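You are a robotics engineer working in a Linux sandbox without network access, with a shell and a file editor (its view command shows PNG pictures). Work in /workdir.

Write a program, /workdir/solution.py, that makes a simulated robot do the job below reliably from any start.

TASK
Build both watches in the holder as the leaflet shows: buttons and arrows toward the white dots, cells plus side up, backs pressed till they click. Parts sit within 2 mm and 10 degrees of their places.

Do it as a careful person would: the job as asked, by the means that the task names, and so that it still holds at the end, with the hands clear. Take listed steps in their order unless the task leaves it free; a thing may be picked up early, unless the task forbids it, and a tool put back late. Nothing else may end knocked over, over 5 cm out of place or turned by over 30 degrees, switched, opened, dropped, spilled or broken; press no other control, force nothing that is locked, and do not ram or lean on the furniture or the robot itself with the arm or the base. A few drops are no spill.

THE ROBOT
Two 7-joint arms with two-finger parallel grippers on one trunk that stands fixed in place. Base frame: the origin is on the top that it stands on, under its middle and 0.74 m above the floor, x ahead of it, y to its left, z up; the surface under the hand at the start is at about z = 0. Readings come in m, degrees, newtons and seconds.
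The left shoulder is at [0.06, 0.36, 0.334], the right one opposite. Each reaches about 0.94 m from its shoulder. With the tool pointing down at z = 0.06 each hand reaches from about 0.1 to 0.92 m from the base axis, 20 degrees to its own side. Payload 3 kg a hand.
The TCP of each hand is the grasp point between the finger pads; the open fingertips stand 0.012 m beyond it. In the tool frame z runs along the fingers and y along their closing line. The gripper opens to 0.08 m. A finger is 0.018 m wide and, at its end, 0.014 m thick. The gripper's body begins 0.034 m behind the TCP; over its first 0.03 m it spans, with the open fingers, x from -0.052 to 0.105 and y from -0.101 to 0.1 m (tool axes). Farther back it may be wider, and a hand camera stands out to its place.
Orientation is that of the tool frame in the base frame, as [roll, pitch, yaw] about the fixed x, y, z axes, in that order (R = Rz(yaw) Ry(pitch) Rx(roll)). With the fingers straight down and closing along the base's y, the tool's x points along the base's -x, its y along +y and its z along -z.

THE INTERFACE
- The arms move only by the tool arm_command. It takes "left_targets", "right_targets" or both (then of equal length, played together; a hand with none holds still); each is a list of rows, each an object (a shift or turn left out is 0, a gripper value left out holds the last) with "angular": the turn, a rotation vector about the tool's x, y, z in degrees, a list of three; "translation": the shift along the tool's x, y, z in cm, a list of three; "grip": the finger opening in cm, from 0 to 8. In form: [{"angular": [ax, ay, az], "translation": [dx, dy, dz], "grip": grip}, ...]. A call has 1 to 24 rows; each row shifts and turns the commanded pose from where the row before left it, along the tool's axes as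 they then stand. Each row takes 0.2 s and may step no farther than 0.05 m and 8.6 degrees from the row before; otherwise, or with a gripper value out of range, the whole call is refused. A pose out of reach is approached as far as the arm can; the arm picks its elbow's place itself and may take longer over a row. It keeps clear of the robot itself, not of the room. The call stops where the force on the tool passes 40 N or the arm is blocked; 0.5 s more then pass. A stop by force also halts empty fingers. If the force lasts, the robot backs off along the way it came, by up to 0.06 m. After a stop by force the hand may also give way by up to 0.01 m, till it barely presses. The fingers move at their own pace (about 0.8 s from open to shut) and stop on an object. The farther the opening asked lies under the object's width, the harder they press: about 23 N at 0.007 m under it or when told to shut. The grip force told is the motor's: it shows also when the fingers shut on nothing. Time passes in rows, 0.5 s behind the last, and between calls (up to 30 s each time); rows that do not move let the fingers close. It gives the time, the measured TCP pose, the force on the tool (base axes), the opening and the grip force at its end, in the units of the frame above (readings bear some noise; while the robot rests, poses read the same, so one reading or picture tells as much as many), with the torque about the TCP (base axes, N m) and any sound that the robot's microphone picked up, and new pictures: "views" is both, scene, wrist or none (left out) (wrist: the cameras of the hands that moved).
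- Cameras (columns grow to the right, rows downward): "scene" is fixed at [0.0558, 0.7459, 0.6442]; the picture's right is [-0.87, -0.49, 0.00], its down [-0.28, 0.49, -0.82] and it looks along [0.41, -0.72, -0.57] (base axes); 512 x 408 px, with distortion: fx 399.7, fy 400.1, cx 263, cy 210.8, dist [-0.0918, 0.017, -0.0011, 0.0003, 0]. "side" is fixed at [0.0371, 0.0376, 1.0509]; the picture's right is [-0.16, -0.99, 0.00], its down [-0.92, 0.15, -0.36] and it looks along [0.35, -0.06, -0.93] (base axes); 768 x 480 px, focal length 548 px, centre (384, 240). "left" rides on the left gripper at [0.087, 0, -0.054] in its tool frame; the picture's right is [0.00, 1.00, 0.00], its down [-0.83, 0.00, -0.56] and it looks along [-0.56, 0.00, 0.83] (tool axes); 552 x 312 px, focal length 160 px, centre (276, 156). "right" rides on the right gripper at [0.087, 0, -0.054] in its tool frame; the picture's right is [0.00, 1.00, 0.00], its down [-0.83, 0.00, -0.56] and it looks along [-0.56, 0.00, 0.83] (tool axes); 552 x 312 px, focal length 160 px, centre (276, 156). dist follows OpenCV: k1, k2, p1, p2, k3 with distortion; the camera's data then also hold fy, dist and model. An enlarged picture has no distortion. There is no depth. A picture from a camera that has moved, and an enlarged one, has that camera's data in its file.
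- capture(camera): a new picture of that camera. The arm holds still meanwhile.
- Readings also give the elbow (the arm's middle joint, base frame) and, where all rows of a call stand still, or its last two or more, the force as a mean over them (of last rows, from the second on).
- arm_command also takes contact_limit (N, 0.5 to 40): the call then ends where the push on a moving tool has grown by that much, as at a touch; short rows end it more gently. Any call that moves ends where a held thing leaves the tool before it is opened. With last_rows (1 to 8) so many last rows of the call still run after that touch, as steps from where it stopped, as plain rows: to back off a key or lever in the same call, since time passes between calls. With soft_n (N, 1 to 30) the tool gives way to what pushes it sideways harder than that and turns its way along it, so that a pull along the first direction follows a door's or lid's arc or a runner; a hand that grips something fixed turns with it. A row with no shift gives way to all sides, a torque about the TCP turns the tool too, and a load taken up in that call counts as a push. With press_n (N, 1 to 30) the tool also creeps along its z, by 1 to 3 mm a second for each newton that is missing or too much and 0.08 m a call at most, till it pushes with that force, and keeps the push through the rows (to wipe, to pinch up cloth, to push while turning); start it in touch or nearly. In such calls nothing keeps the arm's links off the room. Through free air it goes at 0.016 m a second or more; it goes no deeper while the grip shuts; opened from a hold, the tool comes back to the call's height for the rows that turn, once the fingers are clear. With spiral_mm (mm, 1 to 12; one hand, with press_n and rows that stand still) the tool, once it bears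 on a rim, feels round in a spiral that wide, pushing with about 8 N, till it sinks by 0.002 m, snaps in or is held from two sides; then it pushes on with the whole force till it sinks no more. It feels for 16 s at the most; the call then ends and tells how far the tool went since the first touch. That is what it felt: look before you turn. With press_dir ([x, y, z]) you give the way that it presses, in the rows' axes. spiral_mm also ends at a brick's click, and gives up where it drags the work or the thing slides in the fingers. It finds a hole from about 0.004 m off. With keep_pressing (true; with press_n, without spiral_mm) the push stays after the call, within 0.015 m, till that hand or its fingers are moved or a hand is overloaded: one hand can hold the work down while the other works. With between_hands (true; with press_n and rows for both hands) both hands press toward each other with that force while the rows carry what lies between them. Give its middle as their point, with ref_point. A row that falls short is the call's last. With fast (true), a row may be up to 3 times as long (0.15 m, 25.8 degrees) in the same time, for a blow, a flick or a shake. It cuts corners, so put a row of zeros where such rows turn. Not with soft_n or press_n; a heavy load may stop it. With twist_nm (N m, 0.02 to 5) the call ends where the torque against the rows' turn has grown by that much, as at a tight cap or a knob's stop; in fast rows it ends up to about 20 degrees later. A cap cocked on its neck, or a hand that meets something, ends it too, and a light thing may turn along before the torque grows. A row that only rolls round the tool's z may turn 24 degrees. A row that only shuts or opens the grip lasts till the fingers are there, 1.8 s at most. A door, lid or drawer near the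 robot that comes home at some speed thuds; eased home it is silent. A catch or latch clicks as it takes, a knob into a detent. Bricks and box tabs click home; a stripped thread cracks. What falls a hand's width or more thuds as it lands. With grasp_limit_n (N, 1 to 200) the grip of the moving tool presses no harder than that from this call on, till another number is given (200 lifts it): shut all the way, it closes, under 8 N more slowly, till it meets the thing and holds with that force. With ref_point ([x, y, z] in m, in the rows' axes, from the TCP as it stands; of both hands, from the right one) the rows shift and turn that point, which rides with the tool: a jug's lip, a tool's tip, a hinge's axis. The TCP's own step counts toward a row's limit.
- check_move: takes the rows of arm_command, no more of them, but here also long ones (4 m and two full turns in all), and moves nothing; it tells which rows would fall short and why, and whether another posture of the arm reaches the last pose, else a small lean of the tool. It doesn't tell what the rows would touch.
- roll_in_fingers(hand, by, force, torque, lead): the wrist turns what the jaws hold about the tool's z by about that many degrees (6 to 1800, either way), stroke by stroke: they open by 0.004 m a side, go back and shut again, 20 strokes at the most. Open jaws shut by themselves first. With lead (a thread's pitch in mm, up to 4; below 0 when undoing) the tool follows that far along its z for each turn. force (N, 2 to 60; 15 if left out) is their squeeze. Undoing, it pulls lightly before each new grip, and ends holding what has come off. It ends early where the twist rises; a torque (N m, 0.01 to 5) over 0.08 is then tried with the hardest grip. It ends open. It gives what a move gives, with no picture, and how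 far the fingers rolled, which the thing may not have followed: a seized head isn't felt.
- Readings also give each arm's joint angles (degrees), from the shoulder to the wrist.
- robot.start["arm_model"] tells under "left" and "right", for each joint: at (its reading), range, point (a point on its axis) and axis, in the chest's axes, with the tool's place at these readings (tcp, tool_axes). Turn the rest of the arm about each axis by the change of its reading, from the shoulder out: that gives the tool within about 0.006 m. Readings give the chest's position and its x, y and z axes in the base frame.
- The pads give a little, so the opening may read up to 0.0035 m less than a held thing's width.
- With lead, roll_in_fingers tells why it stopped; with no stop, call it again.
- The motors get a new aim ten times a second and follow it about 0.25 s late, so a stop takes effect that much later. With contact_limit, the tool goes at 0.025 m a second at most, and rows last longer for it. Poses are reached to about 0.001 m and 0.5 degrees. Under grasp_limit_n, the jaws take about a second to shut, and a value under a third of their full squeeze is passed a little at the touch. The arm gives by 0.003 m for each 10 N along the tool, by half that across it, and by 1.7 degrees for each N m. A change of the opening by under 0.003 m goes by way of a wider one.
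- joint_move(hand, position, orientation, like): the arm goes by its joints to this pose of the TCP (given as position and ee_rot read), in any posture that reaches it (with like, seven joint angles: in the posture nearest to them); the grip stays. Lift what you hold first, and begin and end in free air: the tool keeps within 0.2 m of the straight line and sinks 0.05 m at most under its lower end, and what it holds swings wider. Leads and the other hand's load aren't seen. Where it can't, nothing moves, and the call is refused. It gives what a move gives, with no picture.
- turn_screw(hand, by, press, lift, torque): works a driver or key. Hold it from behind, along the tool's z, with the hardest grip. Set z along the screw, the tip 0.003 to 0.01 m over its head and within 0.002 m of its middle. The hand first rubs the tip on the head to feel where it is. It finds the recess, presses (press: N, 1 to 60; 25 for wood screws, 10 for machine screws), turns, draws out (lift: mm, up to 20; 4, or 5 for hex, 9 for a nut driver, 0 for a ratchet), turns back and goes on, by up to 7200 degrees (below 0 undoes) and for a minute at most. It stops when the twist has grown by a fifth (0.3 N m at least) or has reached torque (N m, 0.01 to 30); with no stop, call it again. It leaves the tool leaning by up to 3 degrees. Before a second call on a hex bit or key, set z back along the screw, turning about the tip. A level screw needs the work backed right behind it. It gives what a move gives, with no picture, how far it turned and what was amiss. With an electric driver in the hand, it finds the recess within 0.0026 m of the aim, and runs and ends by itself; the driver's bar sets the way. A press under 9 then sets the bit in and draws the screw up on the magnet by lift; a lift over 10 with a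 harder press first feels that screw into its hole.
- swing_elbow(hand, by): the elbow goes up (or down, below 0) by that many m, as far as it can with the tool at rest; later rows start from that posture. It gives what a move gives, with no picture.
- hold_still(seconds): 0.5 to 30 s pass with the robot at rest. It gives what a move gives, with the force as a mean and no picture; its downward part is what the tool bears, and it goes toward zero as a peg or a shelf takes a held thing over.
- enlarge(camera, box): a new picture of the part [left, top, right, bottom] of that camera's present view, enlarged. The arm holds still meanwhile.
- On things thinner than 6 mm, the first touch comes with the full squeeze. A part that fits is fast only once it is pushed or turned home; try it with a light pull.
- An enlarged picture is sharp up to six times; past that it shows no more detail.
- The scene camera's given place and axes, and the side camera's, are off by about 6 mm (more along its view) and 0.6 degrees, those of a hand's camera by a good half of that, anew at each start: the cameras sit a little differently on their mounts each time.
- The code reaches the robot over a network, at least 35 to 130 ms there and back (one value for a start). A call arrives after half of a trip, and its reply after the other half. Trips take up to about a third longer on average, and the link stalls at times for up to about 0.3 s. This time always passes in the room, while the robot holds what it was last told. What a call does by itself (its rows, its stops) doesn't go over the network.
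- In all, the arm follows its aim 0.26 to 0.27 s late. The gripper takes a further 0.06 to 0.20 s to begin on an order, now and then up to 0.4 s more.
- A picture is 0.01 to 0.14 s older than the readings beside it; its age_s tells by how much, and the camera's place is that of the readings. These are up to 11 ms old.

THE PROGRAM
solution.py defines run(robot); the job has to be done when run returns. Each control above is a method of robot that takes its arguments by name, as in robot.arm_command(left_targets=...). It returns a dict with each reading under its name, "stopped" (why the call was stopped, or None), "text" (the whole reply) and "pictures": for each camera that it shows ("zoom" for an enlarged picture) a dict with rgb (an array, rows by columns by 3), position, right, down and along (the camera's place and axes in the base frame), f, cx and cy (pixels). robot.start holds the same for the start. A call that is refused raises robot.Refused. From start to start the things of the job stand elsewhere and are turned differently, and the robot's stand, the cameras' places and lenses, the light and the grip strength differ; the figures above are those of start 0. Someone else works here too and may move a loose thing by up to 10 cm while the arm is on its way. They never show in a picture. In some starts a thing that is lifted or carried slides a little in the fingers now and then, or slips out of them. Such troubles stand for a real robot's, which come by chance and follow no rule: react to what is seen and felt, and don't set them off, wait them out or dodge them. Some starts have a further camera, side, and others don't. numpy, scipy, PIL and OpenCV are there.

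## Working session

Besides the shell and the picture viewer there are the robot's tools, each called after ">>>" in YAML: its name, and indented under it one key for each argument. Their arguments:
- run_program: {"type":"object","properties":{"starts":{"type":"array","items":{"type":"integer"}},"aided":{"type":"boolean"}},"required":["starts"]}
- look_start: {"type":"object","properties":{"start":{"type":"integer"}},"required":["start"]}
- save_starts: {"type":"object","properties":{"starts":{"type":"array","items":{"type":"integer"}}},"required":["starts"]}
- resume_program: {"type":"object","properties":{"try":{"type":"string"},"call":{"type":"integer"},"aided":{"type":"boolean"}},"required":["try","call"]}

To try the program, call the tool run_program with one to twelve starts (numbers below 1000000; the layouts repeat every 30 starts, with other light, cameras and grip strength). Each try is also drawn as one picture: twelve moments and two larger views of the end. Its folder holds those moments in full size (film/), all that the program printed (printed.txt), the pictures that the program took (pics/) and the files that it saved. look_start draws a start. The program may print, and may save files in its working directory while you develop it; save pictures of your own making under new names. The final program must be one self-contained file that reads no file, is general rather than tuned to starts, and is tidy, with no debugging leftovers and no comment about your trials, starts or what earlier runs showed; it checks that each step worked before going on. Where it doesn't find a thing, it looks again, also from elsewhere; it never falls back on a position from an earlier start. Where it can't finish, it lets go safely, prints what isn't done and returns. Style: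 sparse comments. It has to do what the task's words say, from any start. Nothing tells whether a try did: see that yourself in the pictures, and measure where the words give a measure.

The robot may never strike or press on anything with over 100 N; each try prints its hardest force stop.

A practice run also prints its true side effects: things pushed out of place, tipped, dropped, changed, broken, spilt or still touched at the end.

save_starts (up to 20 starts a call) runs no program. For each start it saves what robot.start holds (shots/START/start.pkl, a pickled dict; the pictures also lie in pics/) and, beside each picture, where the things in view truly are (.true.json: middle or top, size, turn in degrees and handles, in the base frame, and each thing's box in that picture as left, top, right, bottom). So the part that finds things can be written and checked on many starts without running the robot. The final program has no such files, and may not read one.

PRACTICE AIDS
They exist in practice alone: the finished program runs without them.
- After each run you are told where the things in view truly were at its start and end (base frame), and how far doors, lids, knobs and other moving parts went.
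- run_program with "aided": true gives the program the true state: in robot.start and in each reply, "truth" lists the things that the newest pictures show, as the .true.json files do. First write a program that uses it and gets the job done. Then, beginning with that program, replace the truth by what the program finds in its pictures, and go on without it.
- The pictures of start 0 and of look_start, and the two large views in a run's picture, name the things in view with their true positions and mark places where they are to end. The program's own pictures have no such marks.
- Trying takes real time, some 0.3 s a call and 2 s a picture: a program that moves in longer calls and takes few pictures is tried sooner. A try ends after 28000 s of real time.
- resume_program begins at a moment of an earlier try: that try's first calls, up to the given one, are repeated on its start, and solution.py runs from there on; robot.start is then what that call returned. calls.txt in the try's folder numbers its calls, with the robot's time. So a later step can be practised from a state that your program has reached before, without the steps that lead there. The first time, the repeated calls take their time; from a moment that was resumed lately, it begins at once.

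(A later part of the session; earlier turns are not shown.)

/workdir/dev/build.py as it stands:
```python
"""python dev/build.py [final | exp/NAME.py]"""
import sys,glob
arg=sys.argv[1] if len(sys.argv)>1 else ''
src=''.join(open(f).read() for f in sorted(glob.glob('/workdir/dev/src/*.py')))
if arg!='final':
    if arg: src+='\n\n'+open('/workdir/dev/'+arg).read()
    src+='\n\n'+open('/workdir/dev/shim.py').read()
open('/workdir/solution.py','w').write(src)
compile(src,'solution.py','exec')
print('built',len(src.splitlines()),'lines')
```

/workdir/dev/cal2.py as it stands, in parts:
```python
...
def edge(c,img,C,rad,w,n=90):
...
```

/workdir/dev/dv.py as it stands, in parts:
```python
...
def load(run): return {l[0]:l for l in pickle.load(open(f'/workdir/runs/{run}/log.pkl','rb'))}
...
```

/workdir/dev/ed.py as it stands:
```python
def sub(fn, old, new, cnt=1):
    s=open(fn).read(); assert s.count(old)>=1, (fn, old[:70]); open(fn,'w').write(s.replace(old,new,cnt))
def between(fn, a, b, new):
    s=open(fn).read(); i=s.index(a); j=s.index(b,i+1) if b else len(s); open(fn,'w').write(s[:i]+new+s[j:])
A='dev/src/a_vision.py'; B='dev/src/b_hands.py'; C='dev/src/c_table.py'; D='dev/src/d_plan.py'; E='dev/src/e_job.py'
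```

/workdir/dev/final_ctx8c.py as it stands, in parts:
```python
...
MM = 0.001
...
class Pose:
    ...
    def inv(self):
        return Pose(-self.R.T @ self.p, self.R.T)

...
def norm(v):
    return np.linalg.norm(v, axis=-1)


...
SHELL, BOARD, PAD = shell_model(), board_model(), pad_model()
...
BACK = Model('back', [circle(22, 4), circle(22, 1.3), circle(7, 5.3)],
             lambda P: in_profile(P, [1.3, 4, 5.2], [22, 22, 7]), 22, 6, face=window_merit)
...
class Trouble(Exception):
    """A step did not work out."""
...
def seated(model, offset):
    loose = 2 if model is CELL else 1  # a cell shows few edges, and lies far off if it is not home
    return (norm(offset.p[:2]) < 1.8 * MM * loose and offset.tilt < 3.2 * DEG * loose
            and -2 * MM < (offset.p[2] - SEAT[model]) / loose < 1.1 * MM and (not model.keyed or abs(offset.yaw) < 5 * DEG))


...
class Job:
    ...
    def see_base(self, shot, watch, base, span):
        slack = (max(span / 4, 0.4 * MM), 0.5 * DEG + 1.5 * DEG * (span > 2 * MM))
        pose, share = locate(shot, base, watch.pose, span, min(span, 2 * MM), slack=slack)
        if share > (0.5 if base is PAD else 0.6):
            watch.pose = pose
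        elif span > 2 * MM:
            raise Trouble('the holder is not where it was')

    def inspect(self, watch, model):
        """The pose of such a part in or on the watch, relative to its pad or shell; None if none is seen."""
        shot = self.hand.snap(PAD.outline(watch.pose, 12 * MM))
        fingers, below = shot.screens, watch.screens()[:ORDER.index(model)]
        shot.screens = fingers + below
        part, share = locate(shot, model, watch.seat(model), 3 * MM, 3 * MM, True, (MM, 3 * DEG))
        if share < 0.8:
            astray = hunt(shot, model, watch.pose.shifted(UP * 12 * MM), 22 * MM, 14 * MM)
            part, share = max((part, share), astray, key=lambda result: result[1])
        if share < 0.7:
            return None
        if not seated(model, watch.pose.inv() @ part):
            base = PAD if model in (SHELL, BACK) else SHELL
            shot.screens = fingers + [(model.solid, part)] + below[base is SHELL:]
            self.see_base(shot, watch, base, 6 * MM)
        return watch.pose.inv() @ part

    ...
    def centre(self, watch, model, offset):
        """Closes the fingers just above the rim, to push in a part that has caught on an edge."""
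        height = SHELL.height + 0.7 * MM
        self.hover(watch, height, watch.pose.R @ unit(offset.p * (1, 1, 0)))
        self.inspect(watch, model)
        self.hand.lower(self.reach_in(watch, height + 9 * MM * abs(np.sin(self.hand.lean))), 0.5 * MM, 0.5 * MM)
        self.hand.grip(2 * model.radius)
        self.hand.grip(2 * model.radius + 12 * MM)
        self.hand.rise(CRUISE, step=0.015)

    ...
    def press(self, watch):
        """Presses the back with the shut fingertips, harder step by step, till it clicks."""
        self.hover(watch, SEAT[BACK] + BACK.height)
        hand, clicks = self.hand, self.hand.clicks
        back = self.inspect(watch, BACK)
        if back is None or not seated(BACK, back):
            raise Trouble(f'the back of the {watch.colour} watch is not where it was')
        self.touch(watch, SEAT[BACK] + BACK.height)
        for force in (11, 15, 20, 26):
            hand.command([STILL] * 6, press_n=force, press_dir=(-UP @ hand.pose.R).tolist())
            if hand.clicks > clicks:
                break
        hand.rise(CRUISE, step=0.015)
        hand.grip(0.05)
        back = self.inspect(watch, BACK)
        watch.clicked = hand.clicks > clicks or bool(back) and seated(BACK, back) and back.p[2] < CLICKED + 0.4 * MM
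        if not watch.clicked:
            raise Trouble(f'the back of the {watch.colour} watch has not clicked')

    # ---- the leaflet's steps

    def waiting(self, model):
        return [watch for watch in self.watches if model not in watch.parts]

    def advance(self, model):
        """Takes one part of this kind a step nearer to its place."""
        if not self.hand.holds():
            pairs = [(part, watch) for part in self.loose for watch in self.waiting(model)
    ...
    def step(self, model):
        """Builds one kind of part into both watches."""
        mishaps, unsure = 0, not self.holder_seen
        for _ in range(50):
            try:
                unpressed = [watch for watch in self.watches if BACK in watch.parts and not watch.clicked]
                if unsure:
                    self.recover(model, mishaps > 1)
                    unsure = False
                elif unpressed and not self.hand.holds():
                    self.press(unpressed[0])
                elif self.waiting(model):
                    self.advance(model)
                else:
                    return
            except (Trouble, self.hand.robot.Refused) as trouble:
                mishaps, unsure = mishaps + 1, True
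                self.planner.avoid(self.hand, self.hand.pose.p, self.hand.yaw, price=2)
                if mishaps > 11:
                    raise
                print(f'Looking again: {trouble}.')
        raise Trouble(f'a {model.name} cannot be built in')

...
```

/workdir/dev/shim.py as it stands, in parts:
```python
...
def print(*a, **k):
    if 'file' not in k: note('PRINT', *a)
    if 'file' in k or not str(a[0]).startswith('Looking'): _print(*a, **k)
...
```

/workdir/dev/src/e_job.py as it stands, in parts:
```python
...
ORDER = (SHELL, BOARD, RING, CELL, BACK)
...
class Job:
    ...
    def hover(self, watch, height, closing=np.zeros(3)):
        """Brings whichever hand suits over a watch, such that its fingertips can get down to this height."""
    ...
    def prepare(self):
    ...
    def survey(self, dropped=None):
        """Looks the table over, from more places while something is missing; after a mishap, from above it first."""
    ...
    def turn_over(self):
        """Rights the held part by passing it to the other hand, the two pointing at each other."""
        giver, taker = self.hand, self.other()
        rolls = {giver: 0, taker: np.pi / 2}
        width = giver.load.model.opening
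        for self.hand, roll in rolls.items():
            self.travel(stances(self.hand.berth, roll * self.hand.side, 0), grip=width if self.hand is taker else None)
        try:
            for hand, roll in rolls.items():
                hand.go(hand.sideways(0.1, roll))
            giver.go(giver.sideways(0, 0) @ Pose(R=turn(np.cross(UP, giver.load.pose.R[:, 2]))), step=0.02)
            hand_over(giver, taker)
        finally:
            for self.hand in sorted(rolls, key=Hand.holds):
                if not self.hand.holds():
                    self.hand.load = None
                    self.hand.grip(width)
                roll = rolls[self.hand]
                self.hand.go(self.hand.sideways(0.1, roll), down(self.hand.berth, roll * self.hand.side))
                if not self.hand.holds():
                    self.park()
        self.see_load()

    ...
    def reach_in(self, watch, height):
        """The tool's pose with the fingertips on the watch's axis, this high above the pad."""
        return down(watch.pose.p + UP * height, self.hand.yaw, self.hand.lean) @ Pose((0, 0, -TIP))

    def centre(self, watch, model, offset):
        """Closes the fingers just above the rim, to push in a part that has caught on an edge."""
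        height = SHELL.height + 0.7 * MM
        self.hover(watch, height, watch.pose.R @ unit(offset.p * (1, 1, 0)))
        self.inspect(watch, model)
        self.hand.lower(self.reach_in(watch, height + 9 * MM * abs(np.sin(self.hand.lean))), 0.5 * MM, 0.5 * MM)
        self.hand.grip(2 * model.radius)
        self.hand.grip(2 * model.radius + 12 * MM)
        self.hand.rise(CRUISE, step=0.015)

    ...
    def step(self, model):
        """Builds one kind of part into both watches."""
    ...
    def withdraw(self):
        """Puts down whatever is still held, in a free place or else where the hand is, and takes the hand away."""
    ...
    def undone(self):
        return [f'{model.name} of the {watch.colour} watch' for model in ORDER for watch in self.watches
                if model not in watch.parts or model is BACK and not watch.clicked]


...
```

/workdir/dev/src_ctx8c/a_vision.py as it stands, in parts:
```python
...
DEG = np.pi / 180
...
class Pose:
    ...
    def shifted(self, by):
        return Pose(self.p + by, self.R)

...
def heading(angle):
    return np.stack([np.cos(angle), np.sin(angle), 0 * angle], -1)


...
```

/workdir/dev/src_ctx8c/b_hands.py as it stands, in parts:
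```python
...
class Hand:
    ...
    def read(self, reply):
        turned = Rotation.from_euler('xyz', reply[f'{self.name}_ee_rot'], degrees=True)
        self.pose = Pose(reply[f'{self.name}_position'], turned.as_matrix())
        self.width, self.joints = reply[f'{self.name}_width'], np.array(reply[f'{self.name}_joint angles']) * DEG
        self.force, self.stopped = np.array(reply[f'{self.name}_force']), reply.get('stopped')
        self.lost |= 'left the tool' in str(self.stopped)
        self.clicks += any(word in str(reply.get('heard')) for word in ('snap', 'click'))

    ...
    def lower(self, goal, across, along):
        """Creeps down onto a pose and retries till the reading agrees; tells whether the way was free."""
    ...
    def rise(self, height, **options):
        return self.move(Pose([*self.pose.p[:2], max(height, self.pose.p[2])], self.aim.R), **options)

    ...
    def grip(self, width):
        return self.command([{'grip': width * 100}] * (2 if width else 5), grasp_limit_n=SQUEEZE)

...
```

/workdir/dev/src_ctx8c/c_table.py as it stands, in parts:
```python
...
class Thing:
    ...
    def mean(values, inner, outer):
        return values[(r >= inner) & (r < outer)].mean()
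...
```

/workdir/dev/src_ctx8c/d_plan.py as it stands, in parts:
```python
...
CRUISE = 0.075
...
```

```bash
cd /workdir; python - <<'EOF'
import sys; sys.path.insert(0,'dev')
from ed import *
sub(E, '''        if not seated(model, watch.pose.inv() @ part):
            base = PAD if model in (SHELL, BACK) else SHELL
            shot.screens = fingers + [(model.solid, part)] + below[base is SHELL:]
            self.see_base(shot, watch, base, 6 * MM)
''', '''        home = seated(model, watch.pose.inv() @ part)
        if watch.clicked or not home:
            base = PAD if model in (SHELL, BACK) else SHELL
            shot.screens = fingers + [(model.solid, part)] + below[base is SHELL:]
            self.see_base(shot, watch, base, 2 * MM if home else 6 * MM)
''')
sub(E, '''        """Closes the fingers just above the rim, to push in a part that has caught on an edge."""''',
       '''        """Closes the fingers just above the rim, to push a part that stands over it to the middle."""''')
sub(E, '''            raise Trouble(f'the back of the {watch.colour} watch has not clicked')
''', '''            raise Trouble(f'the back of the {watch.colour} watch has not clicked')

    def true_up(self, watch):
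        """Nudges a closed watch to the middle of its pad, since pressing can slide it against the pegs."""
        for limit in (0.8 * MM, 1.1 * MM, 1.4 * MM):
            back = self.inspect(watch, BACK)
            if back is None or norm(back.p[:2]) < limit:
                return
            self.centre(watch, BACK, back)
''')
sub(E, '''                    self.press(unpressed[0])
''', '''                    self.press(unpressed[0])
                    self.true_up(unpressed[0])
''')
EOF
python dev/build.py
for s in 035_start118 034_start101 029_start61 035_start116; do grep -n -E "GRIP back" runs/$s/trace.txt | cut -c1-90; done
```

```text
built 1576 lines
312: 386.8 c318 GRIP back None [292.4 208.2  10. ] y0.0 t[-0.2  0.5] cost 0.3 right yaw 45
347: 433.9 c352 GRIP back None [388.8 208.3  10.2] y0.0 t[-0.3  0.2] cost 0.3 left yaw -45
277: 320.1 c270 GRIP back None [291.4 210.4  11.4] y0.0 t[-0.2  0.2] cost 0.2 right yaw 50
315: 368.3 c306 GRIP back None [387.6 216.4  10.9] y0.0 t[-0.3  0.2] cost 0.3 left yaw -40
260: 314.5 c257 GRIP back None [242.7 308.9  11.9] y0.0 t[ 0.1 -0.2] cost 1.0 right yaw 13
295: 353.1 c289 GRIP back None [338.9 308.8  11.7] y-0.0 t[-0.3 -0.1] cost 0.2 right yaw 2
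217: 260.9 c219 GRIP back None [246.1 264.3  12. ] y-0.0 t[-0.2 -0.1] cost 0.4 right yaw 3
252: 306.8 c253 GRIP back None [342.2 268.7  10.7] y0.0 t[-0.4  0.1] cost 0.8 right yaw 40
```

```bash
cd /workdir; cat > dev/exp/n1.py <<'EOF'
def run(robot):
    job = Job(robot)
    job.prepare(); job.survey()
    for model in ORDER: job.step(model)
    rng = np.random.default_rng(1); out = []
    for k in range(8):
        watch = job.watches[k // 4]
        way = heading(np.array(rng.uniform(0, 2 * np.pi)))
        h = SHELL.height + 0.7 * MM
        job.hover(watch, h, way); job.inspect(watch, BACK)
        hand = job.hand
        hand.lower(job.reach_in(watch, h + 9 * MM * abs(np.sin(hand.lean))).shifted(way * 1.5 * MM), 0.5 * MM, 0.5 * MM)
        hand.grip(0.044); hand.grip(0.056); hand.rise(CRUISE, step=0.015)
        a = job.inspect(watch, BACK); n = robot.n
        job.true_up(watch)
        n = robot.n - n; b = job.inspect(watch, BACK)
        out.append(f'{norm(a.p[:2])/MM:.1f}>{norm(b.p[:2])/MM:.1f}(c{n},l{job.hand.lean/DEG:.0f})')
    print(*out)
    job.withdraw(); print(job.undone())
EOF
python dev/build.py exp/n1.py
```

```text
built 1597 lines
```

>>> run_program:
  starts: [103,117,118,121]
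  aided: true

```text
start 103: the program ran to its end; ended at 740 s after 559 calls; force stops 0; side effects: none; picture: runs/037_start103/film.png
truly, at the start (base frame, m): twin case holder middle [0.142, 0.034, 0.013], turned -82.0 degrees; teal watch shell middle [0.38, 0.123, 0.007], turned 83.0 degrees; green display board middle [0.361, -0.153, 0.014], turned -65.0 degrees; white spacer ring middle [0.295, -0.155, 0.015], turned -90.0 degrees; coin cell middle [0.233, -0.155, 0.015], turned -90.0 degrees; orange watch shell middle [0.282, 0.011, 0.007], turned 82.0 degrees; green display board middle [0.362, -0.221, 0.014], turned -110.0 degrees; white spacer ring middle [0.296, -0.223, 0.015], turned -90.0 degrees; coin cell middle [0.234, -0.223, 0.015], turned -50.0 degrees; steel back cover middle [0.338, 0.209, 0.015], turned -90.0 degrees; steel back cover middle [0.242, 0.209, 0.015], turned -90.0 degrees; watch leaflet middle [0.567, 0.002, 0.133], turned -84.0 degrees; movement tray middle [0.296, -0.189, 0.006], turned -90.0 degrees
truly, at the end (base frame, m): twin case holder middle [0.142, 0.034, 0.013], turned -82.0 degrees; teal watch shell middle [0.135, 0.078, 0.025], turned -82.0 degrees; green display board middle [0.148, -0.009, 0.022], turned -83.0 degrees; white spacer ring middle [0.149, -0.01, 0.026], turned -65.0 degrees; coin cell middle [0.148, -0.01, 0.026], turned -90.0 degrees; orange watch shell middle [0.149, -0.011, 0.025], turned -83.0 degrees; green display board middle [0.135, 0.08, 0.022], turned -82.0 degrees; white spacer ring middle [0.135, 0.079, 0.026], turned -96.0 degrees; coin cell middle [0.135, 0.079, 0.026], turned -60.0 degrees; steel back cover middle [0.148, -0.01, 0.033], turned -96.0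 degrees; steel back cover middle [0.135, 0.079, 0.033], turned -125.0 degrees
0.4>0.4(c1,l-16) 0.4>0.5(c1,l16) 0.8>0.8(c1,l0) 0.6>0.6(c1,l16) 1.5>0.9(c13,l0) 0.8>0.8(c1,l0) 0.9>0.9(c15,l0) 0.6>0.7(c1,l0)
[]
mishaps 0
sim 740.0 real 750 cpu 57 calls 559 pictures 157

start 117: the program ran to its end; ended at 562 s after 432 calls; force stops 0; side effects: none; picture: runs/037_start117/film.png
truly, at the start (base frame, m): twin case holder middle [0.399, 0.125, 0.013], turned 41.0 degrees; teal watch shell middle [0.417, 0.479, 0.007], turned -155.0 degrees; green display board middle [0.402, -0.04, 0.014], turned -63.0 degrees; white spacer ring middle [0.337, -0.042, 0.015], turned -88.0 degrees; coin cell middle [0.275, -0.044, 0.015], turned -88.0 degrees; orange watch shell middle [0.242, 0.381, 0.011], turned 172.0 degrees; green display board middle [0.405, -0.107, 0.014], turned -108.0 degrees; white spacer ring middle [0.338, -0.11, 0.015], turned -88.0 degrees; coin cell middle [0.277, -0.112, 0.015], turned -48.0 degrees; steel back cover middle [0.385, 0.304, 0.015], turned -88.0 degrees; steel back cover middle [0.289, 0.301, 0.015], turned -88.0 degrees; watch leaflet middle [0.628, 0.098, 0.133], turned -95.0 degrees; case tray middle [0.336, 0.338, 0.006], turned -88.0 degrees; movement tray middle [0.338, -0.076, 0.006], turned -88.0 degrees
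truly, at the end (base frame, m): twin case holder middle [0.399, 0.125, 0.013], turned 41.0 degrees; teal watch shell middle [0.365, 0.097, 0.025], turned 38.0 degrees; green display board middle [0.363, 0.095, 0.022], turned 37.0 degrees; white spacer ring middle [0.434, 0.155, 0.026], turned -88.0 degrees; coin cell middle [0.364, 0.095, 0.026], turned -94.0 degrees; orange watch shell middle [0.435, 0.156, 0.025], turned 41.0 degrees; green display board middle [0.433, 0.154, 0.022], turned 41.0 degrees; white spacer ring middle [0.364, 0.096, 0.026], turned -94.0 degrees; coin cell middle [0.435, 0.155, 0.026], turned -48.0 degrees; steel back cover middle [0.434, 0.155, 0.033], turned -97.0 degrees; steel back cover middle [0.364, 0.096, 0.033], turned -91.0 degrees; case tray middle [0.336, 0.338, 0.006], turned -88.0 degrees
0.6>0.5(c1,l0) 0.9>0.9(c15,l0) 1.4>0.6(c9,l0) 0.7>0.8(c1,l0) 1.5>0.8(c11,l0) 0.2>0.1(c1,l0) 0.4>0.3(c1,l0) 0.7>0.7(c1,l0)
[]
mishaps 0
sim 562.1 real 548 cpu 36 calls 432 pictures 140

start 118: the program ran to its end; ended at 673 s after 506 calls; force stops 0; side effects: none; picture: runs/037_start118/film.png
truly, at the start (base frame, m): twin case holder middle [0.205, 0.019, 0.013], turned -25.0 degrees; teal watch shell middle [0.419, 0.054, 0.007], turned -80.0 degrees; green display board middle [0.401, -0.145, 0.014], turned -58.0 degrees; white spacer ring middle [0.336, -0.154, 0.015], turned -83.0 degrees; coin cell middle [0.275, -0.162, 0.015], turned -83.0 degrees; orange watch shell middle [0.382, 0.419, 0.007], turned -14.0 degrees; green display board middle [0.411, -0.212, 0.014], turned -103.0 degrees; white spacer ring middle [0.345, -0.222, 0.015], turned -83.0 degrees; coin cell middle [0.284, -0.23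, 0.015], turned -43.0 degrees; steel back cover middle [0.388, 0.209, 0.015], turned -90.0 degrees; steel back cover middle [0.292, 0.209, 0.015], turned -90.0 degrees; watch leaflet middle [0.622, -0.071, 0.133], turned -98.0 degrees; movement tray middle [0.341, -0.188, 0.006], turned -83.0 degrees; case tray middle [0.34, 0.245, 0.006], turned -90.0 degrees
truly, at the end (base frame, m): twin case holder middle [0.205, 0.019, 0.013], turned -25.0 degrees; teal watch shell middle [0.165, 0.038, 0.025], turned -25.0 degrees; green display board middle [0.245, 0.001, 0.022], turned -23.0 degrees; white spacer ring middle [0.246, 0.0, 0.026], turned -81.0 degrees; coin cell middle [0.247, 0.0, 0.026], turned -81.0 degrees; orange watch shell middle [0.247, 0.0, 0.025], turned -25.0 degrees; green display board middle [0.163, 0.039, 0.022], turned -23.0 degrees; white spacer ring middle [0.164, 0.038, 0.026], turned -86.0 degrees; coin cell middle [0.165, 0.038, 0.026], turned -80.0 degrees; steel back cover middle [0.246, 0.0, 0.033], turned -90.0 degrees; steel back cover middle [0.164, 0.038, 0.033], turned -82.0 degrees
1.0>1.0(c11,l0) 0.4>0.4(c1,l0) 0.9>0.4(c15,l0) 1.4>0.4(c13,l0) 1.0>0.6(c9,l0) 0.9>0.7(c15,l0) 0.7>0.8(c1,l0) 1.1>0.8(c13,l0)
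[]
mishaps 0
sim 672.6 real 681 cpu 40 calls 506 pictures 149

start 121: the program ran to its end; ended at 750 s after 580 calls; force stops 0; side effects: none; picture: runs/037_start121/film.png
truly, at the start (base frame, m): twin case holder middle [0.115, 0.145, 0.013], turned 133.0 degrees; teal watch shell middle [0.325, 0.096, 0.007], turned 77.0 degrees; green display board middle [0.365, -0.056, 0.014], turned -68.0 degrees; white spacer ring middle [0.3, -0.054, 0.015], turned -93.0 degrees; coin cell middle [0.238, -0.051, 0.015], turned -93.0 degrees; orange watch shell middle [0.368, 0.19, 0.007], turned 18.0 degrees; green display board middle [0.363, -0.124, 0.014], turned -113.0 degrees; white spacer ring middle [0.296, -0.122, 0.015], turned -93.0 degrees; coin cell middle [0.234, -0.118, 0.015], turned -53.0 degrees; steel back cover middle [0.338, 0.309, 0.015], turned -90.0 degrees; steel back cover middle [0.242, 0.309, 0.015], turned -90.0 degrees; watch leaflet middle [0.576, 0.052, 0.133], turned -86.0 degrees; case tray middle [0.29, 0.345, 0.006], turned -90.0 degrees
truly, at the end (base frame, m): twin case holder middle [0.115, 0.145, 0.013], turned 133.0 degrees; teal watch shell middle [0.145, 0.114, 0.025], turned 133.0 degrees; green display board middle [0.146, 0.112, 0.022], turned 132.0 degrees; white spacer ring middle [0.145, 0.113, 0.026], turned -96.0 degrees; coin cell middle [0.145, 0.113, 0.026], turned -80.0 degrees; orange watch shell middle [0.084, 0.178, 0.025], turned 134.0 degrees; green display board middle [0.086, 0.176, 0.022], turned 134.0 degrees; white spacer ring middle [0.085, 0.177, 0.026], turned -48.0 degrees; coin cell middle [0.085, 0.178, 0.026], turned 40.0 degrees; steel back cover middle [0.146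, 0.113, 0.033], turned -91.0 degrees; steel back cover middle [0.085, 0.177, 0.033], turned -92.0 degrees; case tray middle [0.29, 0.345, 0.006], turned -90.0 degrees
0.8>0.3(c13,l-4) 0.9>0.6(c15,l-4) 0.9>0.6(c15,l-4) 1.2>0.7(c15,l-4) 0.6>0.7(c1,l0) 0.7>0.7(c1,l0) 0.7>0.7(c1,l0) 1.4>0.8(c13,l0)
[]
mishaps 0
sim 749.9 real 752 cpu 42 calls 580 pictures 158
```

```bash
cd /workdir; cat > dev/nudge.py <<'EOF'
import sys
run=sys.argv[1]; sys.argv=sys.argv[:1]
exec(open('/workdir/dev/lv.py').read().split("if __name__")[0])
rows=[]
for d in sorted(glob.glob(f'runs/{run}_*')):
    L=pickle.load(open(d+'/log.pkl','rb'))
    def off(l):
        f={n:Pose(*o) for n,_,o,s in l['fits']}
        return Pose(*l['tool']).R[:2,:2].T@(f['BACK'].p-f['PAD'].p)[:2]*1000
    for i,l in enumerate(L):
        if l['by'][:3]==['inspect','centre','true_up']:
            a,b=off(l),off(L[i+1]); s=np.sign(a[1]); rows.append([a[0],a[1]*s,b[0],b[1]*s,s])
rows=np.array(rows); print(len(rows)); print(rows.T.round(1)); print(rows.mean(0),rows.std(0))
EOF
python dev/nudge.py 037
```

```text
0
[]
nan nan/workdir/dev/nudge.py:13: RuntimeWarning: Mean of empty slice.
  rows=np.array(rows); print(len(rows)); print(rows.T.round(1)); print(rows.mean(0),rows.std(0))
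numpy/_core/_methods.py:144: RuntimeWarning: invalid value encountered in scalar divide
  ret = ret.dtype.type(ret / rcount)
numpy/_core/_methods.py:222: RuntimeWarning: Degrees of freedom <= 0 for slice
  ret = _var(a, axis=axis, dtype=dtype, out=out, ddof=ddof,
numpy/_core/_methods.py:180: RuntimeWarning: invalid value encountered in divide
  arrmean = um.true_divide(arrmean, div, out=arrmean,
numpy/_core/_methods.py:214: RuntimeWarning: invalid value encountered in scalar divide
  ret = ret.dtype.type(ret / rcount)
```

```bash
cd /workdir; sed -i "s/l\['by'\]\[:3\]==\['inspect','centre','true_up'\]/'centre' in l['by'] and 'true_up' in l['by']/" dev/nudge.py; python dev/nudge.py 037 2>&1 | tail -8; grep -m2 -n "CENTRE" runs/037_start118/trace.txt; grep -E "lower<centre" runs/037_start118/trace.txt | sed 's/  */ /g' | cut -c1-130 | head -8
```

```text
  ret = _var(a, axis=axis, dtype=dtype, out=out, ddof=ddof,
numpy/_core/_methods.py:180: RuntimeWarning: invalid value encountered in divide
  arrmean = um.true_divide(arrmean, div, out=arrmean,
numpy/_core/_methods.py:214: RuntimeWarning: invalid value encountered in scalar divide
  ret = ret.dtype.type(ret / rcount)
0
[]
nan nan
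360: 450.9 c350 CENTRE 
416: 512.1 c394 CENTRE 
 442.4 c345 move l lower<centre True [246.1 -0.2 44.9] y-100 err [ 0.1 -0. 0.5] w70.3 F [-0.2 0.5 -1.4]
 443.6 c346 move l lower<centre True [246.8 0.1 47.4] y-100 err [0.8 0.3 0. ] w70.3 F [-0.3 0.1 0.4]
 445.0 c347 move l lower<centre True [245.8 -0.1 44.5] y-100 err [-0.2 0.1 0.1] w70.3 F [ 0.4 -0.5 -0.2]
 498.5 c385 move l lower<centre True [247. -0.4 44.2] y-25 err [ 0.6 -0.1 -0.2] w70.6 F [-0.3 -0.3 0.3]
 499.7 c386 move l lower<centre True [247.1 -0.2 47.6] y-25 err [0.7 0.1 0.2] w70.6 F [ 0.7 -0.2 -0.3]
 501.1 c387 move l lower<centre True [246.2 -0.4 44.9] y-25 err [-0.2 -0.1 0.5] w70.6 F [0. 0.3 0.1]
 502.4 c388 move l lower<centre True [246.3 -0.3 47.5] y-25 err [-0.1 0. 0.1] w70.6 F [-0.5 -0.9 -0.2]
 503.8 c389 move l lower<centre True [247.2 0. 44.9] y-25 err [0.8 0.3 0.5] w70.6 F [-0.2 -0.3 -0.1]
```

```bash
cd /workdir; python - <<'EOF'
import pickle
L=pickle.load(open('runs/037_start118/log.pkl','rb'))
for l in L[-8:]: print(l['by'],[f[0] for f in l['fits']])
EOF
sed -n 1,3p dev/nudge.py; grep -n "run" dev/lv.py | head -3
```

```text
['inspect', 'true_up', 'run', 'run'] ['BACK', 'PAD']
['inspect', 'run', 'run', '<module>'] ['BACK', 'PAD']
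['inspect', 'run', 'run', '<module>'] ['BACK', 'PAD']
['inspect', 'run', 'run', '<module>'] ['BACK', 'PAD']
['inspect', 'true_up', 'run', 'run'] ['BACK', 'PAD']
['inspect', 'centre', 'true_up', 'run'] ['BACK', 'PAD']
['inspect', 'true_up', 'run', 'run'] ['BACK', 'PAD']
['inspect', 'run', 'run', '<module>'] ['BACK', 'PAD']
import sys
run=sys.argv[1]; sys.argv=sys.argv[:1]
exec(open('/workdir/dev/lv.py').read().split("if __name__")[0])
7:def loadlog(run): return pickle.load(open((glob.glob(f"/workdir/runs/{run}/log.pkl") or glob.glob(f"/workdir/runs/{run}*/log.pkl"))[0],"rb"))
```

```bash
cd /workdir; sed -i "s/^run=sys/RUN=sys/; s/{run}_/{RUN}_/" dev/nudge.py; python dev/nudge.py 037 2>&1 | tail -8
```

```text
19
[[ 0.1  0.3  0.1  0.  -0.1 -0.1 -0.7 -0.   0.  -0.1 -0.2  0.4  0.   0.1 -0.2 -0.5  0.3  0.3 -0.1]
 [ 1.1  1.3  1.4  0.8  0.9  1.4  1.1  0.9  1.   1.4  1.   0.9  1.   1.3  0.6  0.8  0.9  1.3  1.3]
 [ 0.2  0.3  0.1  0.2 -0.1 -0.2  0.6 -0.   0.1  0.   0.3  0.2 -0.3  0.1 -0.   0.3  0.5  0.1 -0. ]
 [ 0.7 -0.   0.8  0.8  0.8  0.6  0.9  1.  -0.3 -0.4 -0.6 -0.7  0.7 -0.5  0.2  0.3 -0.4  0.8  0.8]
 [ 1.   1.   1.   1.  -1.   1.  -1.  -1.   1.   1.  -1.  -1.  -1.   1.   1.  -1.  -1.  -1.   1. ]]
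[-0.01  1.08  0.12  0.28  0.05] [0.26 0.24 0.2  0.58 1.  ]
```

```bash
cd /workdir; python - <<'EOF'
import sys; sys.path.insert(0,'dev')
from ed import *
sub(E, '''        self.hand.grip(2 * model.radius)
''', '''        self.hand.grip(2 * model.radius - 4 * MM * watch.clicked)
''')
s=open('dev/exp/n1.py').read().replace('way * 1.5 * MM','way * 1.7 * MM').replace('hand.grip(0.044)','hand.grip(0.043)'); open('dev/exp/n1.py','w').write(s)
EOF
python dev/build.py exp/n1.py
```

```text
built 1597 lines
```

>>> run_program:
  starts: [103,118,121]
  aided: true

```text
start 103: the program ran to its end; ended at 839 s after 635 calls; force stops 0; side effects: none; picture: runs/038_start103/film.png
truly, at the start (base frame, m): twin case holder middle [0.142, 0.034, 0.013], turned -82.0 degrees; teal watch shell middle [0.38, 0.123, 0.007], turned 83.0 degrees; green display board middle [0.361, -0.153, 0.014], turned -65.0 degrees; white spacer ring middle [0.295, -0.155, 0.015], turned -90.0 degrees; coin cell middle [0.233, -0.155, 0.015], turned -90.0 degrees; orange watch shell middle [0.282, 0.011, 0.007], turned 82.0 degrees; green display board middle [0.362, -0.221, 0.014], turned -110.0 degrees; white spacer ring middle [0.296, -0.223, 0.015], turned -90.0 degrees; coin cell middle [0.234, -0.223, 0.015], turned -50.0 degrees; steel back cover middle [0.338, 0.209, 0.015], turned -90.0 degrees; steel back cover middle [0.242, 0.209, 0.015], turned -90.0 degrees; watch leaflet middle [0.567, 0.002, 0.133], turned -84.0 degrees; movement tray middle [0.296, -0.189, 0.006], turned -90.0 degrees
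truly, at the end (base frame, m): twin case holder middle [0.142, 0.034, 0.013], turned -82.0 degrees; teal watch shell middle [0.136, 0.078, 0.025], turned -81.0 degrees; green display board middle [0.147, -0.009, 0.022], turned -80.0 degrees; white spacer ring middle [0.148, -0.01, 0.026], turned -67.0 degrees; coin cell middle [0.148, -0.009, 0.026], turned 103.0 degrees; orange watch shell middle [0.148, -0.011, 0.025], turned -79.0 degrees; green display board middle [0.135, 0.08, 0.022], turned -81.0 degrees; white spacer ring middle [0.135, 0.079, 0.026], turned -148.0 degrees; coin cell middle [0.136, 0.08, 0.026], turned -42.0 degrees; steel back cover middle [0.148, -0.01, 0.033], turned -86.0 degrees; steel back cover middle [0.136, 0.079, 0.033], turned -54.0 degrees
0.9>0.7(c11,l0) 0.7>0.7(c1,l16) 0.9>0.9(c15,l0) 1.2>0.2(c16,l0) 1.4>0.2(c13,l0) 0.9>0.8(c1,l0) 1.4>0.1(c9,l0) 0.8>0.5(c9,l0)
[]
mishaps 1
sim 839.2 real 689 cpu 80 calls 635 pictures 192

start 118: the program ran to its end; ended at 675 s after 504 calls; force stops 0; side effects: none; picture: runs/038_start118/film.png
truly, at the start (base frame, m): twin case holder middle [0.205, 0.019, 0.013], turned -25.0 degrees; teal watch shell middle [0.419, 0.054, 0.007], turned -80.0 degrees; green display board middle [0.401, -0.145, 0.014], turned -58.0 degrees; white spacer ring middle [0.336, -0.154, 0.015], turned -83.0 degrees; coin cell middle [0.275, -0.162, 0.015], turned -83.0 degrees; orange watch shell middle [0.382, 0.419, 0.007], turned -14.0 degrees; green display board middle [0.411, -0.212, 0.014], turned -103.0 degrees; white spacer ring middle [0.345, -0.222, 0.015], turned -83.0 degrees; coin cell middle [0.284, -0.23, 0.015], turned -43.0 degrees; steel back cover middle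 [0.388, 0.209, 0.015], turned -90.0 degrees; steel back cover middle [0.292, 0.209, 0.015], turned -90.0 degrees; watch leaflet middle [0.622, -0.071, 0.133], turned -98.0 degrees; movement tray middle [0.341, -0.188, 0.006], turned -83.0 degrees; case tray middle [0.34, 0.245, 0.006], turned -90.0 degrees
truly, at the end (base frame, m): twin case holder middle [0.205, 0.019, 0.013], turned -25.0 degrees; teal watch shell middle [0.166, 0.037, 0.025], turned -25.0 degrees; green display board middle [0.245, 0.001, 0.022], turned -26.0 degrees; white spacer ring middle [0.246, 0.0, 0.026], turned -83.0 degrees; coin cell middle [0.246, 0.0, 0.026], turned -84.0 degrees; orange watch shell middle [0.247, 0.0, 0.025], turned -26.0 degrees; green display board middle [0.163, 0.038, 0.022], turned -25.0 degrees; white spacer ring middle [0.164, 0.038, 0.026], turned -88.0 degrees; coin cell middle [0.164, 0.038, 0.026], turned -67.0 degrees; steel back cover middle [0.164, 0.038, 0.033], turned -83.0 degrees; steel back cover middle [0.246, 0.0, 0.033], turned -97.0 degrees
0.9>0.1(c15,l0) 1.4>0.4(c15,l0) 0.8>0.8(c1,l0) 1.1>0.2(c9,l0) 1.0>0.4(c11,l0) 1.4>0.4(c13,l0) 1.1>0.4(c11,l0) 1.2>0.3(c13,l0)
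[]
mishaps 0
sim 675.0 real 507 cpu 40 calls 504 pictures 149

start 121: the program ran to its end; ended at 755 s after 574 calls; force stops 0; side effects: none; picture: runs/038_start121/film.png
truly, at the start (base frame, m): twin case holder middle [0.115, 0.145, 0.013], turned 133.0 degrees; teal watch shell middle [0.325, 0.096, 0.007], turned 77.0 degrees; green display board middle [0.365, -0.056, 0.014], turned -68.0 degrees; white spacer ring middle [0.3, -0.054, 0.015], turned -93.0 degrees; coin cell middle [0.238, -0.051, 0.015], turned -93.0 degrees; orange watch shell middle [0.368, 0.19, 0.007], turned 18.0 degrees; green display board middle [0.363, -0.124, 0.014], turned -113.0 degrees; white spacer ring middle [0.296, -0.122, 0.015], turned -93.0 degrees; coin cell middle [0.234, -0.118, 0.015], turned -53.0 degrees; steel back cover middle [0.338, 0.309, 0.015], turned -90.0 degrees; steel back cover middle [0.242, 0.309, 0.015], turned -90.0 degrees; watch leaflet middle [0.576, 0.052, 0.133], turned -86.0 degrees; case tray middle [0.29, 0.345, 0.006], turned -90.0 degrees
truly, at the end (base frame, m): twin case holder middle [0.115, 0.145, 0.013], turned 133.0 degrees; teal watch shell middle [0.145, 0.113, 0.025], turned 133.0 degrees; green display board middle [0.147, 0.112, 0.022], turned 137.0 degrees; white spacer ring middle [0.146, 0.113, 0.026], turned -91.0 degrees; coin cell middle [0.146, 0.113, 0.026], turned -78.0 degrees; orange watch shell middle [0.084, 0.179, 0.025], turned 130.0 degrees; green display board middle [0.086, 0.178, 0.022], turned 130.0 degrees; white spacer ring middle [0.085, 0.179, 0.026], turned -56.0 degrees; coin cell middle [0.085, 0.178, 0.026], turned 28.0 degrees; steel back cover middle [0.146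, 0.112, 0.033], turned -89.0 degrees; steel back cover middle [0.085, 0.178, 0.033], turned -93.0 degrees; case tray middle [0.29, 0.345, 0.006], turned -90.0 degrees
1.1>0.3(c11,l-4) 0.9>0.3(c11,l-4) 1.2>0.1(c15,l-4) 1.1>1.2(c11,l-4) 1.1>0.1(c9,l0) 1.4>0.3(c15,l0) 1.1>0.2(c15,l0) 0.8>0.2(c13,l0)
[]
mishaps 0
sim 755.4 real 555 cpu 43 calls 574 pictures 156
```

```bash
cd /workdir; python - <<'EOF'
import sys; sys.path.insert(0,'dev')
from ed import *
sub(E, '''        """Closes the fingers just above the rim, to push a part that stands over it to the middle."""
        height = SHELL.height + 0.7 * MM
''', '''        """Closes the fingers at the rim, to push a closed watch, or a part that has caught on an edge, to the middle."""
        height, width = (SHELL.height - 0.5 * MM, 0) if watch.clicked else (SHELL.height + 0.7 * MM, 2 * model.radius)
''')
sub(E, '''        self.hand.grip(2 * model.radius - 4 * MM * watch.clicked)
''', '''        self.hand.grip(width)
''')
EOF
python dev/build.py exp/n1.py
```

```text
built 1597 lines
```

>>> run_program:
  starts: [116,121]
  aided: true

```text
start 116: the program ran to its end; ended at 640 s after 475 calls; force stops 0; side effects: none; picture: runs/039_start116/film.png
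truly, at the start (base frame, m): twin case holder middle [0.152, 0.067, 0.013], turned -180.0 degrees; teal watch shell middle [0.426, 0.076, 0.007], turned 6.0 degrees; green display board middle [0.365, -0.103, 0.014], turned -69.0 degrees; white spacer ring middle [0.299, -0.099, 0.015], turned -94.0 degrees; coin cell middle [0.237, -0.095, 0.015], turned -94.0 degrees; orange watch shell middle [0.275, 0.36, 0.011], turned 108.0 degrees; green display board middle [0.361, -0.171, 0.014], turned -114.0 degrees; white spacer ring middle [0.295, -0.167, 0.015], turned -94.0 degrees; coin cell middle [0.233, -0.163, 0.015], turned -54.0 degrees; steel back cover middle [0.343, 0.27, 0.015], turned -87.0 degrees; steel back cover middle [0.247, 0.265, 0.015], turned -87.0 degrees; watch leaflet middle [0.609, 0.092, 0.133], turned -90.0 degrees; movement tray middle [0.297, -0.133, 0.006], turned -94.0 degrees
truly, at the end (base frame, m): twin case holder middle [0.152, 0.067, 0.013], turned -180.0 degrees; teal watch shell middle [0.196, 0.066, 0.025], turned -180.0 degrees; green display board middle [0.198, 0.066, 0.022], turned -180.0 degrees; white spacer ring middle [0.197, 0.066, 0.026], turned -94.0 degrees; coin cell middle [0.197, 0.066, 0.026], turned -94.0 degrees; orange watch shell middle [0.106, 0.066, 0.025], turned 178.0 degrees; green display board middle [0.109, 0.066, 0.022], turned 177.0 degrees; white spacer ring middle [0.108, 0.066, 0.026], turned -97.0 degrees; coin cell middle [0.108, 0.066, 0.026], turned -55.0 degrees; steel back cover middle [0.107, 0.066, 0.033], turned -122.0 degrees; steel back cover middle [0.197, 0.066, 0.033], turned -86.0 degrees; case tray middle [0.293, 0.304, 0.006], turned -87.0 degrees
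1.4>0.1(c11,l0) 1.3>0.2(c13,l0) 1.0>0.4(c9,l0) 1.2>0.7(c15,l0) 0.7>0.7(c1,l0) 1.2>0.3(c13,l0) 0.8>0.8(c1,l0) 0.9>0.0(c13,l0)
[]
mishaps 0
sim 640.0 real 503 cpu 40 calls 475 pictures 149

start 121: the program ran to its end; ended at 849 s after 634 calls; force stops 0; side effects: none; picture: runs/039_start121/film.png
truly, at the start (base frame, m): twin case holder middle [0.115, 0.145, 0.013], turned 133.0 degrees; teal watch shell middle [0.325, 0.096, 0.007], turned 77.0 degrees; green display board middle [0.365, -0.056, 0.014], turned -68.0 degrees; white spacer ring middle [0.3, -0.054, 0.015], turned -93.0 degrees; coin cell middle [0.238, -0.051, 0.015], turned -93.0 degrees; orange watch shell middle [0.368, 0.19, 0.007], turned 18.0 degrees; green display board middle [0.363, -0.124, 0.014], turned -113.0 degrees; white spacer ring middle [0.296, -0.122, 0.015], turned -93.0 degrees; coin cell middle [0.234, -0.118, 0.015], turned -53.0 degrees; steel back cover middle [0.338, 0.309, 0.015], turned -90.0 degrees; steel back cover middle [0.242, 0.309, 0.015], turned -90.0 degrees; watch leaflet middle [0.576, 0.052, 0.133], turned -86.0 degrees; case tray middle [0.29, 0.345, 0.006], turned -90.0 degrees
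truly, at the end (base frame, m): twin case holder middle [0.115, 0.145, 0.013], turned 133.0 degrees; teal watch shell middle [0.145, 0.114, 0.025], turned 135.0 degrees; green display board middle [0.147, 0.112, 0.022], turned 134.0 degrees; white spacer ring middle [0.146, 0.113, 0.026], turned -93.0 degrees; coin cell middle [0.146, 0.112, 0.026], turned -72.0 degrees; orange watch shell middle [0.084, 0.179, 0.025], turned 131.0 degrees; green display board middle [0.086, 0.177, 0.022], turned 131.0 degrees; white spacer ring middle [0.085, 0.178, 0.026], turned -55.0 degrees; coin cell middle [0.085, 0.178, 0.026], turned 33.0 degrees; steel back cover middle [0.146, 0.113, 0.033], turned -87.0 degrees; steel back cover middle [0.085, 0.178, 0.033], turned -92.0 degrees; case tray middle [0.29, 0.345, 0.006], turned -90.0 degrees
0.9>0.8(c15,l-4) 0.4>0.4(c1,l-4) 0.8>0.8(c1,l-4) 0.7>0.7(c1,l-4) 1.3>0.6(c13,l0) 1.1>0.8(c15,l0) 1.4>0.1(c15,l0) 1.1>0.8(c11,l0)
[]
mishaps 0
sim 849.2 real 639 cpu 55 calls 634 pictures 165
```

```bash
cd /workdir; python dev/build.py final; cp -r dev/src dev/src_ctx8d; cp solution.py dev/final_ctx8d.py; diff dev/final_ctx8c.py solution.py; awk 'length>125' solution.py | wc -l
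```

```text
built 1497 lines
1152c1152,1153
<         if not seated(model, watch.pose.inv() @ part):
---
>         home = seated(model, watch.pose.inv() @ part)
>         if watch.clicked or not home:
1155c1156
<             self.see_base(shot, watch, base, 6 * MM)
---
>             self.see_base(shot, watch, base, 2 * MM if home else 6 * MM)
1344,1345c1345,1346
<         """Closes the fingers just above the rim, to push in a part that has caught on an edge."""
<         height = SHELL.height + 0.7 * MM
---
>         """Closes the fingers at the rim, to push a closed watch, or a part that has caught on an edge, to the middle."""
>         height, width = (SHELL.height - 0.5 * MM, 0) if watch.clicked else (SHELL.height + 0.7 * MM, 2 * model.radius)
1349c1350
<         self.hand.grip(2 * model.radius)
---
>         self.hand.grip(width)
1390a1392,1399
>     def true_up(self, watch):
>         """Nudges a closed watch to the middle of its pad, since pressing can slide it against the pegs."""
>         for limit in (0.8 * MM, 1.1 * MM, 1.4 * MM):
>             back = self.inspect(watch, BACK)
>             if back is None or norm(back.p[:2]) < limit:
>                 return
>             self.centre(watch, BACK, back)
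> 
1443a1453
>                     self.true_up(unpressed[0])
0
```

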